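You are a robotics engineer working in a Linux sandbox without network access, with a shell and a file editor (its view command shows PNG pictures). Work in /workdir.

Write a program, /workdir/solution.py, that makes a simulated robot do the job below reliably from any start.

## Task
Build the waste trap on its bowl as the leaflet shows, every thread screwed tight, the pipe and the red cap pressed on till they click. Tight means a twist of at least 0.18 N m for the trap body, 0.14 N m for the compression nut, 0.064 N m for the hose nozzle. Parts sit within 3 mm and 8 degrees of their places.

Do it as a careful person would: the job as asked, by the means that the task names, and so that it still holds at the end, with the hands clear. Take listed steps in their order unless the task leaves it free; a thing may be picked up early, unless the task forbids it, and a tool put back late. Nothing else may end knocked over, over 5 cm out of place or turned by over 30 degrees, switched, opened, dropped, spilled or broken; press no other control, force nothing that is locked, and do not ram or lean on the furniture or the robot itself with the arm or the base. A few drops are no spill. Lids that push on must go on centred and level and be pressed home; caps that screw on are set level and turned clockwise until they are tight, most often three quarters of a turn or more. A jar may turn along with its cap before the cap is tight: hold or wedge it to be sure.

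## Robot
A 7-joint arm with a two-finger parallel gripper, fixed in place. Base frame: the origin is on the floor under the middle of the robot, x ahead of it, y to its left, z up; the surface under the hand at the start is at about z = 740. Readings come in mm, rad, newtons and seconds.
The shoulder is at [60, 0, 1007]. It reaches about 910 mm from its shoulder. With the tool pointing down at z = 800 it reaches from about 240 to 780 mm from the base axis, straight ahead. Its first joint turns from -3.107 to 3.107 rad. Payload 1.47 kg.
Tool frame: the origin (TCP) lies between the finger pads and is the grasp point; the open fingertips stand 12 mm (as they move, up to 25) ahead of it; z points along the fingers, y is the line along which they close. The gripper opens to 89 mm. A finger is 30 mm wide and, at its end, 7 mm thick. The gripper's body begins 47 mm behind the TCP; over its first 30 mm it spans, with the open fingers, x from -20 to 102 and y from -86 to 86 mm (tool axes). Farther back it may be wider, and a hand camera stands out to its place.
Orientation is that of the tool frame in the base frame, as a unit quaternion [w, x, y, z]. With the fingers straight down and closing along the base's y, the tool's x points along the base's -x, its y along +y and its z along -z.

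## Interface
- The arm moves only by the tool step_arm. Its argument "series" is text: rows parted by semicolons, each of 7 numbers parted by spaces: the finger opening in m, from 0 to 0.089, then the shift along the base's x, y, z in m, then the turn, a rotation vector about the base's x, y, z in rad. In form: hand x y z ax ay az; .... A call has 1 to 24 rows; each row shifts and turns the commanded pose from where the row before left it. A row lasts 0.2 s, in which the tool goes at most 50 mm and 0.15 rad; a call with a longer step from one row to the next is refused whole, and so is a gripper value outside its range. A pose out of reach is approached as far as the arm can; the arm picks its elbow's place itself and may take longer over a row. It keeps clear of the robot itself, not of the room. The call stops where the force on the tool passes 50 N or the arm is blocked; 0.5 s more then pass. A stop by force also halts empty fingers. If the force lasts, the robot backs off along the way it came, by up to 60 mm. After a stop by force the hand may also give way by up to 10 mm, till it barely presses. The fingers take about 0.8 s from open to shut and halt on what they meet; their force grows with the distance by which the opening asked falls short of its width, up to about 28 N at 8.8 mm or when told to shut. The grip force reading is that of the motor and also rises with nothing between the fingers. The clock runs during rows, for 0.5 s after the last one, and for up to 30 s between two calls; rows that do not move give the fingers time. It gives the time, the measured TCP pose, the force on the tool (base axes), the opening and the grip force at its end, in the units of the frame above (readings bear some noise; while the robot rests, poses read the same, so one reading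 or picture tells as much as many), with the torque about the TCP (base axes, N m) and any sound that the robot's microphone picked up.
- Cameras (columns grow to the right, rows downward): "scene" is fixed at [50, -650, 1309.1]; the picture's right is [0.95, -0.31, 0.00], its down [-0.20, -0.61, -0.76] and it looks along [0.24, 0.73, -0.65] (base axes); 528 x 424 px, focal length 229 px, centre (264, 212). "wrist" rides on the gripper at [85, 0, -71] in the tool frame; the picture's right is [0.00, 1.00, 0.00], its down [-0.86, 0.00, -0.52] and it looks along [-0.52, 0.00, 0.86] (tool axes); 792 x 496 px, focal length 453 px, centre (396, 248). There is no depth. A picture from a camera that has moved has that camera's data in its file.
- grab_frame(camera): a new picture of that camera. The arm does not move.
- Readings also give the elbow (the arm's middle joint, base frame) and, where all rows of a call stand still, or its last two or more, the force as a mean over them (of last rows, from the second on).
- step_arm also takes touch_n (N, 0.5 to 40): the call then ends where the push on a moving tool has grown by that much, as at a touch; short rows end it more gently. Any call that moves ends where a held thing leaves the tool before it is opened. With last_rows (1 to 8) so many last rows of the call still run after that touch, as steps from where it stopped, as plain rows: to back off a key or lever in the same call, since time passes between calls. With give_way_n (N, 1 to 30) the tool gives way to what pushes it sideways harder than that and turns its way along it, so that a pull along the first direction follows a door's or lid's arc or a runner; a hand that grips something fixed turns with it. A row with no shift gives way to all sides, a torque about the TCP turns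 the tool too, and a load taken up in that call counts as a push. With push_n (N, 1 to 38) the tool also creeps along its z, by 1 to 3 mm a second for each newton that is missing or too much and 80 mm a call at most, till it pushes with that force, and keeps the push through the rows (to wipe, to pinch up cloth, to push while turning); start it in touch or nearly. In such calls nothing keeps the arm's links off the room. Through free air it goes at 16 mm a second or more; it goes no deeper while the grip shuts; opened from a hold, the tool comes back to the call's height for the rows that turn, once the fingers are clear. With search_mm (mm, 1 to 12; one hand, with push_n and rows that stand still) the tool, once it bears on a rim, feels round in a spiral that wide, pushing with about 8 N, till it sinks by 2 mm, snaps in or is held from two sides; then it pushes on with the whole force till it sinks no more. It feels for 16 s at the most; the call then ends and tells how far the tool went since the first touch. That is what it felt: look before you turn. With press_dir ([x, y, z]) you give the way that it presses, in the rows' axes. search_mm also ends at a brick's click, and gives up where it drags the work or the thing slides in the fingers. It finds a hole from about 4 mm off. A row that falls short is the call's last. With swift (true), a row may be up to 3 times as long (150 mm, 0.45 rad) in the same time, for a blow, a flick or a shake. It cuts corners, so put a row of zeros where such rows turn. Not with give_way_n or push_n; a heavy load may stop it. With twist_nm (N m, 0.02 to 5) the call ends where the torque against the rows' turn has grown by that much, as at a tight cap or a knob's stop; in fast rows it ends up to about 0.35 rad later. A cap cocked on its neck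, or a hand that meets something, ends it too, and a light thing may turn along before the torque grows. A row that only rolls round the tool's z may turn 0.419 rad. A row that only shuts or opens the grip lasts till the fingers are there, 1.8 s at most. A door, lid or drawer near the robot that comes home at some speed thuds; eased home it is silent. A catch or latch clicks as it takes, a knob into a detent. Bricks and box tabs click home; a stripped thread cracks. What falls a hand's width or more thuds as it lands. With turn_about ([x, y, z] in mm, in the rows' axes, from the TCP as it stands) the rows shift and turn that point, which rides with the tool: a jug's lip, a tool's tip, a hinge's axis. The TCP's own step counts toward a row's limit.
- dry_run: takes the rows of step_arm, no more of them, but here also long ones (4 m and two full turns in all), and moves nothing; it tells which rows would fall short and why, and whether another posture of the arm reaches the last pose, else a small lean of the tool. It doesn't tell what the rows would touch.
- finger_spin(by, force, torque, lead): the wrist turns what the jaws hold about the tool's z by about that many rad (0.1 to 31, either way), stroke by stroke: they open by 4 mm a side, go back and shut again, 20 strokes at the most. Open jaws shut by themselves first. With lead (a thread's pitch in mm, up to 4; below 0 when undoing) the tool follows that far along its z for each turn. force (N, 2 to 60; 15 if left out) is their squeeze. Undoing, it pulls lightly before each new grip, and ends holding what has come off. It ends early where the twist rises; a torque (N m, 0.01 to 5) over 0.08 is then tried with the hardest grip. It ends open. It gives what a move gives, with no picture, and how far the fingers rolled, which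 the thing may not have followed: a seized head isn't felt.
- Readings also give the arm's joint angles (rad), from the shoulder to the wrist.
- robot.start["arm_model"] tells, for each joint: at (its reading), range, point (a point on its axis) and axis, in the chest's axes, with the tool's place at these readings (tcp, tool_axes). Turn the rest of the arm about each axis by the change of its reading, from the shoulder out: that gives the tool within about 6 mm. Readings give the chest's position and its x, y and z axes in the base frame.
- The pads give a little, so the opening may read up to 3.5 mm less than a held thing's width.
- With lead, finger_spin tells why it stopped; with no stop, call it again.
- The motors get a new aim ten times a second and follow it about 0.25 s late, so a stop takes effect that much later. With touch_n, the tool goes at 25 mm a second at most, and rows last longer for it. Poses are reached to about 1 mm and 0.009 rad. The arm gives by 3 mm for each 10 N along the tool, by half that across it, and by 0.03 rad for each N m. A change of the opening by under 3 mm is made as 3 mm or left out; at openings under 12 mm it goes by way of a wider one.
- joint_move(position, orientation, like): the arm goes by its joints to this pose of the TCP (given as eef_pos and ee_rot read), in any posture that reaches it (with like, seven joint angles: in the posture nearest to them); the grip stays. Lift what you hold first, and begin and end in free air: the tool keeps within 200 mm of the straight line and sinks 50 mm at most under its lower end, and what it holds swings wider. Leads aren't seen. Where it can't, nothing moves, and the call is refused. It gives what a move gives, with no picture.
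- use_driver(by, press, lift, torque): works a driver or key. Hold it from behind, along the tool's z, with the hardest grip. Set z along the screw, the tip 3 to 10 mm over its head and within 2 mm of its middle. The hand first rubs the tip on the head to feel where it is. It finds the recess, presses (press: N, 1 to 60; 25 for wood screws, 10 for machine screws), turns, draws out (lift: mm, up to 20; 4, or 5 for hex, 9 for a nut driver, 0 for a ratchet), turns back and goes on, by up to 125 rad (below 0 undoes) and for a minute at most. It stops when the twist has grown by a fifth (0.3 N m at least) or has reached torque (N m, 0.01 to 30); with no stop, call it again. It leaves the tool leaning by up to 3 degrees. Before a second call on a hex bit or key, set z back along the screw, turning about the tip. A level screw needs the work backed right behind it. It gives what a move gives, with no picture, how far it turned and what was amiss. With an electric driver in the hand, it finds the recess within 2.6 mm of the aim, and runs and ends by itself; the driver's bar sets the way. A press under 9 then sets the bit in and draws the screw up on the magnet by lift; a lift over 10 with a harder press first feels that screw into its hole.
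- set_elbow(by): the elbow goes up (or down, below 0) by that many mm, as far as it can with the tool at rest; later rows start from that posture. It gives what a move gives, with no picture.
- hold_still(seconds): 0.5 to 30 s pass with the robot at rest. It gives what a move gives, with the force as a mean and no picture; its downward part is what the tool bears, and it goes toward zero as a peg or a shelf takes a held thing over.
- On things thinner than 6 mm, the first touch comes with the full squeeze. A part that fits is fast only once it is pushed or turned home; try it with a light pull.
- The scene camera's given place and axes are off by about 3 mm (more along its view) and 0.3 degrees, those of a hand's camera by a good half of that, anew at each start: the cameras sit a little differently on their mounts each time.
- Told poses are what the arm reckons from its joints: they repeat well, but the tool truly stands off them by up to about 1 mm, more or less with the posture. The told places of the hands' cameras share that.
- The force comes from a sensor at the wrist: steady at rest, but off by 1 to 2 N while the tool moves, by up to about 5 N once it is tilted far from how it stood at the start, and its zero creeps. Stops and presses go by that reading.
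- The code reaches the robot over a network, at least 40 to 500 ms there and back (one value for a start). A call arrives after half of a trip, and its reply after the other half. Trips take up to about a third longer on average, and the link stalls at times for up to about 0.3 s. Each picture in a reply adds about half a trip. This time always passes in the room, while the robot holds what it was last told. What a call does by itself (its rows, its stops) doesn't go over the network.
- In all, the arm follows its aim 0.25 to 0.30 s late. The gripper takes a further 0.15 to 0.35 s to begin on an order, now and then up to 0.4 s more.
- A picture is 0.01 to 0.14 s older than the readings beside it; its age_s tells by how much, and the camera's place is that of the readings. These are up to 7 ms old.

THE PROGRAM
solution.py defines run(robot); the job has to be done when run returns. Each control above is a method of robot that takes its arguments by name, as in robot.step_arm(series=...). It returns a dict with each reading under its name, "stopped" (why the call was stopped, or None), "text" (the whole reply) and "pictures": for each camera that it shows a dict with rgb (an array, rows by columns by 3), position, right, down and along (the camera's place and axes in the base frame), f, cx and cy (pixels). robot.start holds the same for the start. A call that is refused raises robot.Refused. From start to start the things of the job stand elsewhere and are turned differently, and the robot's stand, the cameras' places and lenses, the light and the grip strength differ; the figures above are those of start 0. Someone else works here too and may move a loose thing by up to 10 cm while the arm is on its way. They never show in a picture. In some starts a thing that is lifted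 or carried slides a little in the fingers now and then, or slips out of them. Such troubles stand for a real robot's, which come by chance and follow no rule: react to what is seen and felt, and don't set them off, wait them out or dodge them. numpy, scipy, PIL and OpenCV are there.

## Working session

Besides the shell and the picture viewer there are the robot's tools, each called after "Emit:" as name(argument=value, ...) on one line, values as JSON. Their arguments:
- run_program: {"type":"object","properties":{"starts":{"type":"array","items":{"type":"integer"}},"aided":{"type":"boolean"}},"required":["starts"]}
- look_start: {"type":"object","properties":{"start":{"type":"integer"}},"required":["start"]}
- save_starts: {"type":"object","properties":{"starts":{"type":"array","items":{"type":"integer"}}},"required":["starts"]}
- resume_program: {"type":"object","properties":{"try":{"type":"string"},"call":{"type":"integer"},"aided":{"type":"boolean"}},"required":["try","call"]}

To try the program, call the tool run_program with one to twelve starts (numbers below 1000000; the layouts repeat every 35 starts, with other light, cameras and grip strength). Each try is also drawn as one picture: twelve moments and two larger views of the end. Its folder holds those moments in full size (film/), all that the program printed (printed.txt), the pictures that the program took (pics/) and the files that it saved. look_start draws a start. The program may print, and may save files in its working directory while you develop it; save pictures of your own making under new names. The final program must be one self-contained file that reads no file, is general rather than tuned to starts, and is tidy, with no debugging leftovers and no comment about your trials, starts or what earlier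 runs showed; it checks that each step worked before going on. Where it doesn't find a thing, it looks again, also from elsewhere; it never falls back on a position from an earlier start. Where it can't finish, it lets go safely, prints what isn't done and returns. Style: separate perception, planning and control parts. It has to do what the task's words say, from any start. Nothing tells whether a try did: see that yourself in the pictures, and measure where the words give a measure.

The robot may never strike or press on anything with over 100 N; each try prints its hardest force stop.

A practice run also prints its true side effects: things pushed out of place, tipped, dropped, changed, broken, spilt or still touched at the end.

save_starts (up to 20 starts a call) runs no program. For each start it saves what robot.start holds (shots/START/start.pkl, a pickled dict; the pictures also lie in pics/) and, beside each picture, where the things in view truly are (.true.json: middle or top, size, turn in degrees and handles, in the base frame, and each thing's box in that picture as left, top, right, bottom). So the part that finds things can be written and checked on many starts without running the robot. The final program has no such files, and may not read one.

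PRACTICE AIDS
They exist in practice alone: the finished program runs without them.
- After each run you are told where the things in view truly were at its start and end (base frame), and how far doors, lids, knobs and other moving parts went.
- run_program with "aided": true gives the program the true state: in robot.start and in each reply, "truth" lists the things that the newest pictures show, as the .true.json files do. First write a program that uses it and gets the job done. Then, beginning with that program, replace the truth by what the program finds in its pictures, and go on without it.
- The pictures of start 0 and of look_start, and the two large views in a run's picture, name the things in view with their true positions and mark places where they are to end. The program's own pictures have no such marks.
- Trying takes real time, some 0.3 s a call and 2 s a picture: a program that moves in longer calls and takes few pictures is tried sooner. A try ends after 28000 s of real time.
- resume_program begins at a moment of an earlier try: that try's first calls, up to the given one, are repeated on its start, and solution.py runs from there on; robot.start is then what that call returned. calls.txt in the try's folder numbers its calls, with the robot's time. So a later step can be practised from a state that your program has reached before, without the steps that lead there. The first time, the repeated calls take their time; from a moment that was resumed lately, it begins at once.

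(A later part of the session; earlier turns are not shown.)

```bash
cd /workdir && ls && ls dev dev/src && wc -l dev/src/*
```

```text
data
dev
dev_old
out
pics
runs
shots
solution.py
start0
dev:
__pycache__
build.py
crop.py
data.py
ed.py
geo.py
lg.sh
ly.pkl
meas.py
meas2.py
mont.py
ov.py
par.sh
pk.py
sh.py
smoke.py
sol_dev.py
src
src_v1
src_v2
src_v3
src_v4
sum.py
trap.py
truth.py
tw.py
v.sh
viz.py
wrap.py
xlib.py
yw.py

dev/src:
00_head.py
10_shapes.py
15_kit.py
20_vision.py
24_layout.py
26_parts.py
28_world.py
30_chain.py
40_plan.py
50_control.py
60_job.py
   135 dev/src/00_head.py
   223 dev/src/10_shapes.py
    79 dev/src/15_kit.py
   211 dev/src/20_vision.py
   105 dev/src/24_layout.py
   283 dev/src/26_parts.py
   188 dev/src/28_world.py
    91 dev/src/30_chain.py
   483 dev/src/40_plan.py
   338 dev/src/50_control.py
   387 dev/src/60_job.py
  2523 total
```

```bash
cd /workdir && cat dev/src/00_head* dev/src/10_shapes* dev/src/15_kit*
```

```text
"""Builds the waste trap on its bowl as the leaflet shows.

Sections: geometry, the kit's shapes, perception, planning, control, and the job itself.
Lengths are in mm and angles in rad; poses are in the base frame unless said otherwise.
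"""
import copy
import enum
import functools
import itertools
from dataclasses import dataclass

import cv2
import numpy as np
from scipy import ndimage
from scipy.linalg import block_diag
from scipy.spatial.transform import Rotation


# ======================================================================================
# Geometry
# ======================================================================================

X, Y, UP = np.eye(3)
DOWN = np.diag([-1.0, 1.0, -1.0])       # the tool's axes when it points straight down
deg = np.radians


def unit(v):
    v = np.asarray(v, float)
    return v / np.maximum(np.linalg.norm(v, axis=-1, keepdims=True), 1e-12)


def turn(vector):
    """Rotation matrices of rotation vectors."""
    return Rotation.from_rotvec(vector).as_matrix()


def turn_vector(matrix):
    return Rotation.from_matrix(matrix).as_rotvec()


def yawed(angle):
    return turn(np.multiply.outer(angle, UP))


def pitched(angle):
    return turn(np.multiply.outer(angle, Y))


def heading(angle):
    angle = np.asarray(angle, float)
    return np.stack([np.cos(angle), np.sin(angle), np.zeros_like(angle)], -1)


def bearing(v):
    v = np.asarray(v)
    return np.arctan2(v[..., 1], v[..., 0])


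def wrap(angle):
    return (angle + np.pi) % (2 * np.pi) - np.pi


def angle_between(a, b):
    return np.arccos(np.clip(np.sum(unit(a) * unit(b), -1), -1, 1))


def swing(a, b):
    """The shortest rotation that takes direction a to direction b."""
    axis = np.cross(a, b)
    if np.linalg.norm(axis) < 1e-9:
        axis = np.cross(a, X if abs(a[0]) < 0.9 else Y)
    return turn(unit(axis) * angle_between(a, b))


def flat_distance(a, b):
    return np.linalg.norm((np.asarray(a) - b)[..., :2], axis=-1)


class Pose:
    """A rigid placement, or a batch of them: position p and rotation matrix R."""

    def __init__(self, p=(0, 0, 0), R=None):
        self.p = np.array(p, float)
        self.R = np.eye(3) if R is None else np.array(R, float)

    def __matmul__(self, other):
        return Pose(self.p + np.einsum('...ij,...j->...i', self.R, other.p), self.R @ other.R)

    def __getitem__(self, index):
        return Pose(self.p[index], self.R[index])

    def __len__(self):
        return len(self.p)

    @staticmethod
    def stack(poses):
        return Pose([q.p for q in poses], [q.R for q in poses])

    def inverse(self):
        back = np.swapaxes(self.R, -1, -2)
        return Pose(-np.einsum('...ij,...j->...i', back, self.p), back)

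    def apply(self, points):
        """Own coordinates to outer ones; a batch gives one set of points for each pose."""
        points = np.asarray(points, float)
        if self.p.ndim == 1:
            return points @ self.R.T + self.p
        return points @ np.swapaxes(self.R, -1, -2) + self.p[:, None]

    def local(self, points):
        return (points - self.p) @ self.R

    def shifted(self, by):
        p = self.p + by
        return Pose(p, np.broadcast_to(self.R, p.shape + (3,)))

    def turned(self, rotation, about):
        return Pose(about + rotation @ (self.p - about), rotation @ self.R)

    def backed(self, by):
        """Drawn back along its own z."""
        return self.shifted(-by * self.axis)

    @property
    def axis(self):
        return self.R[..., 2]

    @property
    def tilt(self):
        return angle_between(self.axis, UP)

    @property
    def yaw(self):
        return bearing(self.R[..., 0])


# ======================================================================================
# Shapes: what the things on the table look like
# ======================================================================================

def box_distance(*overhangs):
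    """Signed distance from a box, given how far the points stand out along each of its axes."""
    return np.sqrt(sum(np.maximum(d, 0) ** 2 for d in overhangs)) + np.minimum(np.max(overhangs, 0), 0)


class Lathe:
    """A body of revolution about its frame's z.

    The profile is a closed list of (radius, height) that runs outward along the bottom,
    up the outside and back down the bore.
    """

    def __init__(self, profile, frame=None):
        self.frame = frame or Pose()
        self.a = np.array(profile, float)
        self.b = np.roll(self.a, -1, 0)
        along = unit(self.b - self.a)
        self.normal = np.column_stack([along[:, 1], -along[:, 0]])
        outer = self.normal[:, 0] > 0.3
        self.drums = np.column_stack([np.maximum(self.a, self.b)[:, 0], self.a[:, 1], self.b[:, 1]])[outer]

    def cloud(self, spacing):
        """Points all over the surface."""
        rings = []
        for a, b in zip(self.a, self.b):
            for r, z in np.linspace(a, b, int(np.linalg.norm(b - a) / spacing) + 1, endpoint=False):
                rings.append(r * heading(np.linspace(0, 2 * np.pi, int(2 * np.pi * r / spacing) + 1, endpoint=False)) + z * UP)
        return self.frame.apply(np.concatenate(rings))

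    def distance(self, points):
        """Signed distance from the body with its bore filled in."""
        local = self.frame.local(points)
        r, z = np.hypot(local[..., 0], local[..., 1]), local[..., 2]
        return np.min([box_distance(r - radius, np.maximum(low - z, z - high)) for radius, low, high in self.drums], 0)

    def edges(self, eye, spacing):
        """Rims and flanks that face the eye: points, tangents and outward normals."""
        eye = self.frame.local(eye)
        found = []
        for (r, z), after, before in zip(self.a, self.normal, np.roll(self.normal, 1, 0)):
            if r < 0.5:
                continue
            out = heading(np.linspace(0, 2 * np.pi, max(12, int(2 * np.pi * r / spacing)), endpoint=False))
            points = r * out + z * UP
            n1, n2 = before[0] * out + before[1] * UP, after[0] * out + after[1] * UP
            seen1, seen2 = (np.sum(n * (eye - points), 1) > 0 for n in (n1, n2))
            convex = before[0] * after[1] - before[1] * after[0] > 0
            keep = ((seen1 ^ seen2) & convex) | (seen1 & seen2 & (before @ after < 0.8))
            found.append((points[keep], np.cross(UP, out)[keep], unit(n1 + n2)[keep]))
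        for a, b, (nr, nz) in zip(self.a, self.b, self.normal):
            count = int(np.linalg.norm(b - a) / spacing)
            cosine = (a[0] - nz * (eye[2] - a[1]) / max(nr, 1e-6)) / max(np.hypot(*eye[:2]), 1e-6)
            if nr < 0.3 or count == 0 or abs(cosine) >= 1:
                continue
            rz = a + (b - a) * ((np.arange(count) + 0.5) / count)[:, None]
            for side in (-1, 1):
                out = heading(bearing(eye) + side * np.arccos(cosine))
                tangent, normal = nr * UP - nz * out, nr * out + nz * UP
                found.append((rz[:, :1] * out + rz[:, 1:] * UP, np.tile(tangent, (count, 1)), np.tile(normal, (count, 1))))
        points, tangents, normals = (np.concatenate(column) for column in zip(*found))
        return self.frame.apply(points), tangents @ self.frame.R.T, normals @ self.frame.R.T

    def hits(self, starts, ends):
        """Whether each line from a start to an end meets the surface."""
        o = self.frame.local(starts)[:, None]
        d = self.frame.local(ends).reshape(-1, 1, 3) - o
        (nr, nz), (ra, za), span = self.normal.T, self.a.T, self.b - self.a
        level = nr * ra + nz * (za - o[..., 2])
        a = nr ** 2 * np.sum(d[..., :2] ** 2, -1) - (nz * d[..., 2]) ** 2
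        b = nr ** 2 * np.sum(o[..., :2] * d[..., :2], -1) + level * nz * d[..., 2]
        c = nr ** 2 * np.sum(o[..., :2] ** 2, -1) - level ** 2
        root = b * b - a * c
        real = (root >= 0) | (np.abs(nr) < 1e-6)
        root, a = np.sqrt(np.maximum(root, 0)), np.where(np.abs(a) < 1e-9, 1e-9, a)
        met = np.zeros(len(o), bool)
        for t in ((-b - root) / a, (-b + root) / a):
            spot = o + t[..., None] * d
            dr, dz = np.hypot(spot[..., 0], spot[..., 1]) - ra, spot[..., 2] - za
            share = (dr * span[:, 0] + dz * span[:, 1]) / np.sum(span ** 2, 1)
            met |= np.any(real & (t > 0) & (t < 1) & (share >= 0) & (share <= 1) & (np.abs(dr * nr + dz * nz) < 0.02), 1)
        return met


class Block:
    """A box that spans the given ranges of its frame's x, y and z."""

    def __init__(self, xs, ys, zs, frame=None):
        spans = np.array([xs, ys, zs], float)
        self.frame = (frame or Pose()) @ Pose(spans.mean(1))
        self.half = np.abs(spans[:, 1] - spans[:, 0]) / 2

    def cloud(self, spacing):
        ticks = [np.linspace(-h, h, int(np.ceil(2 * h / spacing)) + 1) for h in self.half]
        grid = np.stack(np.meshgrid(*ticks), -1).reshape(-1, 3)
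        return self.frame.apply(grid[np.any(np.abs(grid) > self.half - 1e-6, 1)])

    def distance(self, points):
        return box_distance(*np.moveaxis(np.abs(self.frame.local(points)) - self.half, -1, 0))

    def edges(self, eye, spacing):
        eye, axes, found = self.frame.local(eye), np.eye(3), []
        for k, s1, s2 in itertools.product(range(3), (-1, 1), (-1, 1)):
            n1, n2 = s1 * axes[k - 1], s2 * axes[k - 2]
            middle = (n1 + n2) * self.half
            if max(n1 @ (eye - middle), n2 @ (eye - middle)) > 0:
                count = int(2 * self.half[k] / spacing)
                points = middle + np.outer((np.arange(count) + 0.5) / max(count, 1) * 2 - 1, axes[k] * self.half)
                found.append((points, np.tile(axes[k], (count, 1)), np.tile(unit(n1 + n2), (count, 1))))
        points, tangents, normals = (np.concatenate(column) for column in zip(*found))
        return self.frame.apply(points), tangents @ self.frame.R.T, normals @ self.frame.R.T

    def hits(self, starts, ends):
        o = self.frame.local(starts)
        d = self.frame.local(ends) - o
        d = np.where(np.abs(d) < 1e-9, 1e-9, d)
        near, far = (-np.sign(d) * self.half - o) / d, (np.sign(d) * self.half - o) / d
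        return np.maximum(near.max(1), 0) < np.minimum(far.min(1), 1)


class Shape:
    """A thing made of lathes and blocks, with its origin in the middle of its foot and z up its axis."""

    def __init__(self, *pieces):
        self.pieces = pieces
        points = np.concatenate([piece.cloud(8) for piece in pieces])
        self.middle = (points.min(0) + points.max(0)) / 2
        self.radius = np.linalg.norm(points - self.middle, axis=1).max()
        self.height = points[:, 2].max()
        self.clouds = {}

    def cloud(self, spacing):
        if spacing not in self.clouds:
            self.clouds[spacing] = np.concatenate([piece.cloud(spacing) for piece in self.pieces])
        return self.clouds[spacing]

    def distance(self, points):
        return np.min([piece.distance(points) for piece in self.pieces], 0)

    def hides(self, points, eye):
        return np.any([piece.hits(points, eye) for piece in self.pieces], 0)

    def edges(self, eye, spacing):
        """Points, tangents and outward normals of the edges that show from the eye."""
        columns = zip(*(piece.edges(eye, spacing) for piece in self.pieces))
        points, tangents, normals = (np.concatenate(column) for column in columns)
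        seen = ~self.hides(points + 0.15 * normals, eye)
        return points[seen], tangents[seen], normals[seen]

    def outline(self, eye, spacing):
        """Points of the edges behind which the background shows."""
        points, _, normals = self.edges(eye, spacing)
        beside = points + 0.3 * normals
        return points[~self.hides(beside, 2 * beside - eye)]


def joined(*things):
    """One shape from pairs of shape and pose."""
    pieces = []
    for shape, pose in things:
        for piece in map(copy.copy, shape.pieces):
            piece.frame = pose @ piece.frame
            pieces.append(piece)
    return Shape(*pieces)


def clearance(points, things, limit=60.0):
    """For each set of points, the least distance to any of the things, up to a limit."""
    least = np.full(points.shape[:-1], limit)
    for shape, pose in things:
        near = np.sum((points - pose.apply(shape.middle)) ** 2, -1) < (shape.radius + limit) ** 2
        if near.any():
            least[near] = np.minimum(least[near], shape.distance(pose.local(points[near])))
    return least.min(-1)


def sideways(height):
    """The frame of a lathe whose axis runs along x at this height."""
    return Pose([0, 0, height], pitched(deg(90)))


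def peg(x, y, *steps):
    """A peg on a parts board, from its steps' radii and top heights."""
    profile, floor = [(0, SLAB)], SLAB
    for radius, top in steps:
        profile += [(radius, floor), (radius, top)]
        floor = top
    return Lathe(profile + [(0, floor)], Pose([x, y, 0]))


TABLE = 740.0       # height of the table top
SLAB = 12.0         # thickness of the boards and of the stand's plate

BOWL = Shape(Lathe([(0, 12), (28.9, 12), (28.9, 27.9), (37.9, 27.9), (37.9, 28), (28.9, 28), (28.9, 46), (23.8, 46),
                    (23.8, 60.2), (23, 61), (20.8, 61), (20.8, 19.6), (0, 19.6)]))
SEALING_RING = Shape(Lathe([(25.3, 0), (28, 0), (28.9, 0.9), (28.9, 3.1), (28, 4), (25.3, 4), (24.4, 3.1), (24.4, 0.9)]))
BODY = Shape(Lathe([(24.7, 0), (29.9, 0), (29.9, 14), (26.9, 14), (26.9, 52.5), (24.8, 54), (24.8, 70), (23.2, 70),
                    (23.2, 66.2), (20.1, 66.2), (20.1, 14), (24.7, 14)]),
             Lathe([(15, 24), (18.9, 24), (18.9, 41.8), (21.9, 41.8), (21.9, 56), (16.7, 56), (16.7, 45), (15, 45)],
                   sideways(33)))
BLUE_WASHER = Shape(Lathe([(20, 0), (22.4, 0), (22.7, 6.5), (22.2, 7), (20.5, 7), (20, 6.5)]))
NUT = Shape(Lathe([(25.6, 0), (28.3, 0), (28.3, 16.5), (27, 18), (21.5, 18), (20.6, 17), (20.6, 15), (25.6, 15)]))
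PIPE = Shape(Lathe([(17, 0), (19, 0), (19.9, 1), (19.9, 76), (27.3, 76), (27.3, 90), (23.5, 90), (23.5, 80), (17, 80)]),
             Lathe([(0, 18), (9.5, 18), (9.5, 60), (0, 60)], sideways(52)),
             Lathe([(0, 42.5), (10.9, 45), (10.9, 70.5), (9.5, 72), (7.3, 72), (7.3, 55), (0, 55)], Pose([66, 0, 0])))
NOZZLE = Shape(Lathe([(11.3, 0), (14.3, 0), (14.3, 13), (13.2, 14), (10.4, 14), (10.4, 23.8), (9, 24.2), (9, 33.1),
                      (8.2, 34), (6.4, 34), (6.4, 12), (11.3, 12)]))
CAP = Shape(Lathe([(8.7, 0), (11.8, 0), (11.8, 11.8), (7, 12.6), (0, 13), (0, 10), (8.7, 10)]))
FLAT_WASHER = Shape(Lathe([(18.3, 0), (22.9, 0), (22.9, 4), (18.3, 4)]))

PLATE = Shape(Block((-70, 70), (-70, 70), (0, SLAB)))
LUG = Shape(Block((37, 51.3), (-7, 7), (14, 28)))
STAND = Shape(*BOWL.pieces, *PLATE.pieces, *LUG.pieces)
BOARD = Shape(Block((-115, 115), (-140, 140), (0, SLAB)))
TRAP_PEGS = Shape(peg(50, -70, (28.5, 26), (23.5, 28)), peg(-50, -70, (22.5, 26), (19, 28)))
INLET_PEGS = Shape(peg(60, -70, (22.5, 26), (17.3, 28)), peg(33, 64, (16, 38)))
LEAF = Shape(Block((-210, 210), (0, 3), (0, 282), Pose([0, -96.5, 0], turn(deg(-20) * X))))
LEAFLET = Shape(*LEAF.pieces, Block((-210, 210), (-3, 0), (0, 282), Pose([0, 96.5, 0], turn(deg(20) * X))))


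def fingertip(opening):
    """How far the fingertips stand ahead of the TCP."""
    return np.sqrt(55 ** 2 - (opening / 2 - 9.2) ** 2) - 29.8


@functools.lru_cache(maxsize=None)
def fingers(opening):
    """Both fingers in the tool frame: pads, the ribs behind them, and knuckles."""
    tip, pieces = fingertip(opening), []
    for side in (-1, 1):
        for half_width, ys, zs in ((15, (0, 7), (-36, 0)), (9, (7, 14), (-45, -10)), (13, (3, 29), (-62, -33))):
            pieces.append(Block((-half_width, half_width), side * (opening / 2 + np.array(ys)), tip + np.array(zs)))
    return Shape(*pieces)


CAMERA = Pose([85, 0, -71], pitched(deg(-31.11)) @ yawed(deg(90)))      # in the tool frame, as designed
PALM = Shape(Block((-20, 20), (-86, 86), (-95, -47)), Block((-38, 38), (-52, 52), (-165, -77)),
             Block((-47, 47), (-14, 14), (-28, 2), CAMERA), Block((20, 95), (-25, 25), (-135, -85)),
             Lathe([(0, -280), (48, -280), (48, -165), (0, -165)]))


# ======================================================================================
# The kit
# ======================================================================================

class Paint(enum.IntEnum):
    CLOTH, WOOD, GREY, GREEN, BLUE, RED, BROWN, BLACK = range(8)


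@dataclass(eq=False)
class Part:
    name: str
    shape: Shape
    paint: Paint
    seat: Pose                  # its place in the finished trap, in the stand's frame
    mouth: float                # how far over its seat it first meets the trap
    ring: bool = False          # it is thin and flat, and waits on a peg
    keyed: bool = False         # it has a side branch, so its turn about its axis matters
    lead_in: float = 0.0        # how far short of its mark it should come tight, since tightening what goes on it turns it on
    laid: float = np.pi / 2     # the tilt at which to lay it on its side, so that it stays there
    aslant: bool = False        # it may be set on the trap with the hand at a slant, and finished from above
    clicks: bool = False        # it is a push fit
    grip: tuple = None          # to hold it across: radius of the band, and the fingertips' height on it
    wall: tuple = None          # to hold a ring by its wall: inner and outer radius
    lean: float = 0.0           # how far the hand leans to get under that wall while the ring is on its peg
    thread: float = 0.0         # how far it sinks while it is screwed on
    twist: float = 0.0          # the twist at which it counts as tight (N m)
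    firm: float = 0.0           # the twist that takes it to the end of its thread, so that it stays tight
    thumb: tuple = None         # to press it down with the fingertips: their opening, and their height on it

    def by_wall(self, width):
        """Whether fingers that are so far apart hold it by its wall."""
        return self.ring and width < self.wall[0]


BRANCH = 66.0       # from the pipe's axis to its spigot's
THREAD_ANGLE = 6 * np.pi        # how far each thread turns till it is tight
PEG = 26.0          # height of the rings on their pegs
BOSS = 2.0          # how far a peg stands up inside its ring

SEAL = Part('sealing ring', SEALING_RING, Paint.BLACK, Pose([0, 0, 46]), 15,
            ring=True, wall=(24.4, 28.9), lean=deg(22), thumb=(52, SEALING_RING.height))
TRAP = Part('trap body', BODY, Paint.GREY, Pose([0, 0, 50], yawed(deg(90))), 11,
            keyed=True, lead_in=deg(2), grip=(24.8, 56), thread=9, twist=0.18, firm=0.32)
WASHER = Part('compression washer', BLUE_WASHER, Paint.BLUE, Pose([0, 0, 116.2]), 3.8,
              ring=True, wall=(20, 22.7), thumb=(40, BLUE_WASHER.height))
LOCKNUT = Part('compression nut', NUT, Paint.GREY, Pose([0, 0, 109]), 11,
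               grip=(28.3, 3), thread=9, twist=0.14, firm=0.3)
INLET = Part('inlet pipe', PIPE, Paint.GREY, Pose([0, 0, 90], yawed(deg(180))), 37,
             keyed=True, aslant=True, clicks=True, grip=(27.3, 77), thumb=(15, 80))
SPOUT = Part('hose nozzle', NOZZLE, Paint.GREY, Pose([-BRANCH, 0, 151]), 11,
             laid=deg(100), aslant=True, grip=(14.3, 3), thread=7, twist=0.064, firm=0.18)
PLUG = Part('red cap', CAP, Paint.RED, Pose([-BRANCH, 0, 175]), 10,
            laid=deg(102), aslant=True, clicks=True, grip=(11.8, 2), thumb=(0, CAP.height))
GASKET = Part('flat washer', FLAT_WASHER, Paint.BROWN, Pose([0, 0, 170]), 10,
              ring=True, grip=(22.9, -0.3), wall=(18.3, 22.9), thumb=(15, FLAT_WASHER.height))
PARTS = (SEAL, TRAP, WASHER, LOCKNUT, INLET, SPOUT, PLUG, GASKET)       # in the leaflet's order
```

```bash
cd /workdir && cat dev/src/28_world* dev/src/30_chain*
```

```text
class World:
    """What is known to be on the table."""

    def __init__(self):
        self.lens = Lens()
        self.outline = None     # corners of the table top
        self.boards = []        # pairs of shape and pose: the boards and their pegs
        self.leaflet = []       # likewise
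        self.stand = None
        self.built = {}         # parts on the trap, with their poses in the stand's frame
        self.perched = {}       # likewise the part that is on the trap, but has not been found to be home yet
        self.loose = {}         # other parts, with their poses
        self.left = {}          # parts that have left the hand and not been seen since, with their poses at that time

    def tower(self):
        return [(BOWL, self.stand), (LUG, self.stand)] + [(part.shape, self.stand @ pose) for part, pose in self.built.items()]

    def slabs(self):
        """The flat things on which parts may stand."""
        return [thing for thing in self.boards if thing[0] is BOARD] + [(PLATE, self.stand)]

    def overhangs(self, points):
        """How far points lie outside each slab, seen from above."""
        return np.array([np.max(np.abs(pose.local(points))[..., :2] - shape.pieces[0].half[:2], -1) for shape, pose in self.slabs()])

    def floor(self, points):
        return TABLE + SLAB * (self.overhangs(points).min(0) < 0)

    def from_slab_edges(self, points):
        return np.abs(self.overhangs(points)).min(0)

    def gap(self, part, pose):
        """How far a part is from anything that it could rest on: the table, the slabs and the trap."""
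        points = pose.apply(part.shape.cloud(6))
        return min(clearance(points, self.slabs() + self.tower()), points[:, 2].min() - TABLE)

    def others(self, but=None):
        """The leaflet and the parts that are not home yet."""
        parts = {**self.loose, **{part: self.stand @ pose for part, pose in self.perched.items()}}
        return self.leaflet + [(part.shape, pose) for part, pose in parts.items() if part is not but]

    def covers(self, but=None):
        """The things that may hide a part, or be taken for one."""
        return self.others(but) + self.tower()

    def obstacles(self, but=None):
        return self.covers(but) + [thing for thing in self.boards if thing[0] is not BOARD]

    def top(self):
        """A height that nothing but the leaflet stands over, not even a part that has been lost from sight."""
        tops = [pose.apply(shape.cloud(8))[:, 2].max() for shape, pose in self.covers()[len(self.leaflet):]]
        return max(*tops, TABLE + SLAB + 2 * PIPE.radius)

    def whole(self):
        """The stand and the trap so far as one shape."""
        return joined((STAND, Pose()), *((part.shape, pose) for part, pose in self.built.items() if not part.ring))

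    def host(self):
        """The upper end of the trap so far as one shape, and the pose of its frame in the stand's."""
        rigid = [part for part in self.built if not part.ring]
        if not rigid:
            return STAND, Pose()
        base = [part for part in rigid if part.keyed][-1]
        frame = self.built[base]
        return joined(*((part.shape, frame.inverse() @ self.built[part]) for part in rigid[rigid.index(base):])), frame

    def home(self, part):
        """Where a part belongs, in the stand's frame. What goes on the pipe goes by the pipe as it truly stands."""
        if INLET in self.built and part is not INLET:
            return self.built[INLET] @ INLET.seat.inverse() @ part.seat
        return part.seat

    def seat(self, part):
        return self.stand @ self.home(part)

    def entered(self, part, pose):
        """Whether a part sits far enough on the trap to be screwed or pressed home from there."""
        seat = self.seat(part)
        highest = 0.6 * part.mouth if part.clicks else part.thread + 2.3 if part.aslant else part.mouth + 2
        return flat_distance(pose.p, seat.p) < 3.5 and pose.p[2] - seat.p[2] < highest and pose.tilt < deg(25 if part.ring else 9)

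    def branches(self):
        return [pose.apply(piece.cloud(8)) for part, pose in self.built.items() for piece in part.shape.pieces[1:]]

    def read_layout(self, pictures, opening):
        """Finds the table, the boards, the stand and the leaflet in a survey, and sets the camera right by them."""
        self.lens.balance(pictures)
        centre = np.mean([picture.camera.p for picture in pictures], 0)
        raised, ground = (Ground(pictures, height, centre, 900) for height in (TABLE + SLAB, TABLE))
        boards, stand = find_boards(pictures, raised), find_stand(pictures, raised, self.branches())
        if stand is None:
            return False
        self.boards, self.stand = boards, stand
        *slabs, (_, self.stand) = calibrate(self.lens, pictures, self.slabs(), opening)
        self.boards = [(shape, Pose([*slabs[k // 2][1].p[:2], TABLE], pose.R)) for k, (shape, pose) in enumerate(boards)]
        self.stand.p[2] = TABLE
        self.outline = find_table(ground, self.slabs())
        leaflet = find_leaflet(pictures, ground, self.outline)
        self.leaflet = self.leaflet if leaflet is None else [(LEAFLET, leaflet)]
        return True

    def read_parts(self, pictures, parts):
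        """Finds loose parts afresh, the large ones first so that no small one is seen in them."""
        for part in parts:
            self.loose.pop(part, None)
        for part in sorted(parts, key=lambda part: (part.ring, -part.shape.radius)):
            sighting = search(part, pictures, self)
            if sighting:
                self.loose[part] = sighting.pose

    def read_stand(self, pictures):
        """Finds the stand anew in pictures taken round its last place."""
        stand = find_stand(pictures, Ground(pictures, TABLE + SLAB, self.stand.p, 300), self.branches())
        if stand is None:
            return False
        stand, sharpness = refine(self.whole(), stand, pictures, doubt((3, 3, 1), (1e-4, 1e-4, 0.03)), (6, 4, 3, 2, 1.5))
        if sharpness > 0.25:
            self.stand = stand
        return sharpness > 0.25

    def track_stand(self, pictures, covers):
        """Follows the stand through a small shift, going by the top of the trap in the end. False if it isn't there."""
        if self.stand_has_moved(pictures):
            return False
        firmness = doubt((3, 3, 0.5), (1e-4, 1e-4, 0.03))
        stand, sharpness = refine(self.whole(), self.stand, pictures, firmness, (10, 7, 5, 3, 2), covers)
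        if sharpness < 0.2:
            return False
        shape, frame = self.host()
        top = refine(shape, stand @ frame, pictures, doubt((0.7, 0.7, 0.3), (1e-4, 1e-4, 1e-3)), (3, 2, 1.5), covers)[0]
        self.stand = top @ frame.inverse()
        return True

    def recheck(self, part, picture):
        """A loose part's pose as mended by one close picture, or None if it doesn't show there."""
        covers, pose = self.covers(part), self.loose[part]
        firmness = doubt((1.5, 1.5, 0.4), (1e-4, 1e-4, 0.03)) if pose.tilt % np.pi < 1e-2 else doubt((1.5, 1.5, 1), (0.02,) * 3)
        evidence = Evidence(picture, part, self)
        pose, sharpness = refine(part.shape, pose, [picture], firmness, (8, 6, 4, 3, 2, 1.5), covers)
        agreement, judged = evidence.agreement(pose)
        if judged > 0.25 and agreement < 0.35:
            return None
        self.loose[part] = pose if sharpness > 0.2 else self.loose[part]
        return self.loose[part]

    def read_on_trap(self, part, yaw, pictures):
        """The best sighting of a part on top of the trap, be it home or not, or None. A keyed one is likely at a yaw."""
        seat, tower = Pose(self.seat(part).p, yawed(yaw)), self.tower()
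        shifts = [part.mouth * share * UP for share in np.linspace(0, 1, int(part.mouth / 8) + 2)]
        shifts += [(part.mouth + 2) * UP + 6 * out for out in heading(deg([0, 90, 180, 270]))]
        found = [sight_mounted(part, seat.shifted(shift), pictures, tower) for shift in shifts]
        found[0].merit += 0.03
        best = max(found, key=lambda sighting: sighting.merit)
        for angles in (np.arange(0, 360, 20), np.arange(-12, 13, 3)) if part.keyed else ():
            found = [sight_mounted(part, best.pose @ Pose(R=yawed(a)), pictures, tower) for a in deg(angles)]
            best = max(found, key=lambda sighting: sighting.merit)
        return best if best.merit > (0.7 if part.paint == Paint.GREY else 0.45) else None

    def read_yaws(self, pictures):
        """Mends the yaws of the keyed parts on the trap."""
        for part, pose in self.built.items():
            if part.keyed:
                covers = [thing for thing in self.tower() if thing[0] is not part.shape]
                guesses = [self.stand @ pose @ Pose(R=yawed(a)) for a in deg([0, -4, 4])]
                fits = [refine(part.shape, guess, pictures, TURNING, (6, 4, 3, 2), covers) for guess in guesses]
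                self.built[part] = Pose(pose.p, yawed(max(fits, key=lambda fit: fit[1])[0].yaw - self.stand.yaw))

    def stand_has_moved(self, pictures):
        """Whether the pictures show table where the stand's plate should be."""
        points, bare = self.stand.apply(Block((-64, 64), (-64, 64), (SLAB, SLAB + 0.1)).cloud(8)), []
        for picture in pictures:
            pixels = picture.project(points)
            u, v = np.round(pixels[picture.shows(pixels)]).astype(int).T
            bare.extend(picture.paints[v, u] == Paint.CLOTH)
        return np.sum(bare) > 8 + 0.02 * len(bare)

    def moved_parts(self, pictures, but):
        """The loose parts that the pictures should show in their places, but don't."""
        moved = []
        for part, pose in self.loose.items():
            if part is not but:
                verdicts = [Evidence(picture, part, self).agreement(pose) for picture in pictures]
                agreements = [agreement for agreement, judged in verdicts if judged > 0.5]
                if agreements and max(agreements) < 0.3:
                    moved.append(part)
        return moved


# ======================================================================================
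# Planning
# ======================================================================================

class Chain:
    """The arm's kinematics, for many postures at once."""

    JOINT_MARGIN = 0.07
    EASE = np.array([0, 0, 1.0, 0, 0.5, 0, 0])      # joints that are best kept near zero

    def __init__(self, start):
        model = start['arm_model']
        chest = Pose(start['chest position'], np.array(start['chest axes']).T)
        self.at = np.array(model['at'])
        self.low, self.high = np.array(model['range']).T
        self.points = chest.apply(model['point'])
        self.axes = unit(np.array(model['axis']) @ chest.R.T)
        tool_axes = Rotation.from_matrix(np.array(model['tool_axes']).T).as_matrix()
        self.tool = chest @ Pose(model['tcp'], tool_axes)
        self.shoulder = self.points[1]

    def forward(self, q):
        """The tool's poses, and a point and the direction of each joint's axis."""
        q = np.atleast_2d(q)
        R, t = np.tile(np.eye(3), (len(q), 1, 1)), np.zeros((len(q), 3))
        points, axes = np.empty((len(q), 7, 3)), np.empty((len(q), 7, 3))
        for i, (point, axis) in enumerate(zip(self.points, self.axes)):
            points[:, i], axes[:, i] = R @ point + t, R @ axis
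            cross = np.cross(np.eye(3), axis)
            angle = (q[:, i] - self.at[i])[:, None, None]
            R = R @ (np.eye(3) + np.sin(angle) * cross + (1 - np.cos(angle)) * (cross @ cross))
            t = points[:, i] - R @ point
        return Pose(t, R) @ self.tool, points, axes

    def seed(self, goals):
        """Elbow-up postures that face the goals, with the last joint rolled to suit."""
        q = np.tile([0, 0.4, 0, 1.7, 0, 1.0, 0], (len(goals), 1))
        q[:, 0] = bearing(goals.p - 200 * goals.axis - self.shoulder)
        have = self.forward(q)[0].R
        relative = np.swapaxes(have, 1, 2) @ goals.R
        q[:, 6] = np.arctan2(relative[:, 1, 0] - relative[:, 0, 1], relative[:, 0, 0] + relative[:, 1, 1])
        return q

    def solve(self, goals, q=None, rounds=30):
        """Postures for a batch of tool poses, and which of them are truly reached.

        Without q the easiest posture is sought; with q, the one that follows on from it.
        """
        free = q is None
        q = self.seed(goals) if free else np.array(np.broadcast_to(q, (len(goals), 7)))
        for k in range(rounds + 1):
            tool, points, axes = self.forward(q)
            miss = np.hstack([(goals.p - tool.p) / 300, turn_vector(goals.R @ np.swapaxes(tool.R, 1, 2))])
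            if k == rounds:
                break
            J = np.concatenate([np.cross(axes, tool.p[:, None] - points) / 300, axes], 2).swapaxes(1, 2)
            ease = -0.3 * self.EASE * q if free and k < rounds - 6 else np.zeros_like(q)
            wanted = miss - np.einsum('nij,nj->ni', J, ease)
            gram = J @ J.swapaxes(1, 2) + 0.002 * np.eye(6)
            step = ease + np.einsum('nij,ni->nj', J, np.linalg.solve(gram, wanted[..., None])[..., 0])
            q = q + step * np.minimum(1, 0.4 / np.maximum(np.abs(step).max(1, keepdims=True), 1e-9))
            q[:, :6] = np.clip(q[:, :6], self.low[:6], self.high[:6])
        if free:
            q[:, 6] = wrap(q[:, 6])
        inside = np.all((q > self.low + self.JOINT_MARGIN) & (q < self.high - self.JOINT_MARGIN), 1)
        return q, inside & (np.abs(miss).max(1) < 0.002) & (self.stretch(points) < 0.99)

    def follow(self, tools, q):
        """The postures that the arm goes through along tool poses, or None if it falls short or has to swing a joint round."""
        postures = [q]
        for tool in tools:
            (q,), (reached,) = self.solve(Pose.stack([tool]), q, rounds=8)
            if not reached or np.abs(q - postures[-1]).max() > 0.7:
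                return None
            postures.append(q)
        return np.array(postures[1:])

    def yielding(self, q):
        """The way in which the TCP yields to an upward force, for each mm that it rises."""
        tool, points, axes = self.forward(q)
        J = np.cross(axes[0], tool.p - points[0])
        return J.T @ J[:, 2] / (J[:, 2] @ J[:, 2])

    @staticmethod
    def stretch(points):
        """How far the wrist is from the shoulder, as a share of the most."""
        upper = np.linalg.norm(points[:, 3] - points[:, 1], axis=1)
        fore = np.linalg.norm(points[:, 4] - points[:, 3], axis=1)
        return np.linalg.norm(points[:, 4] - points[:, 1], axis=1) / (upper + fore)
```

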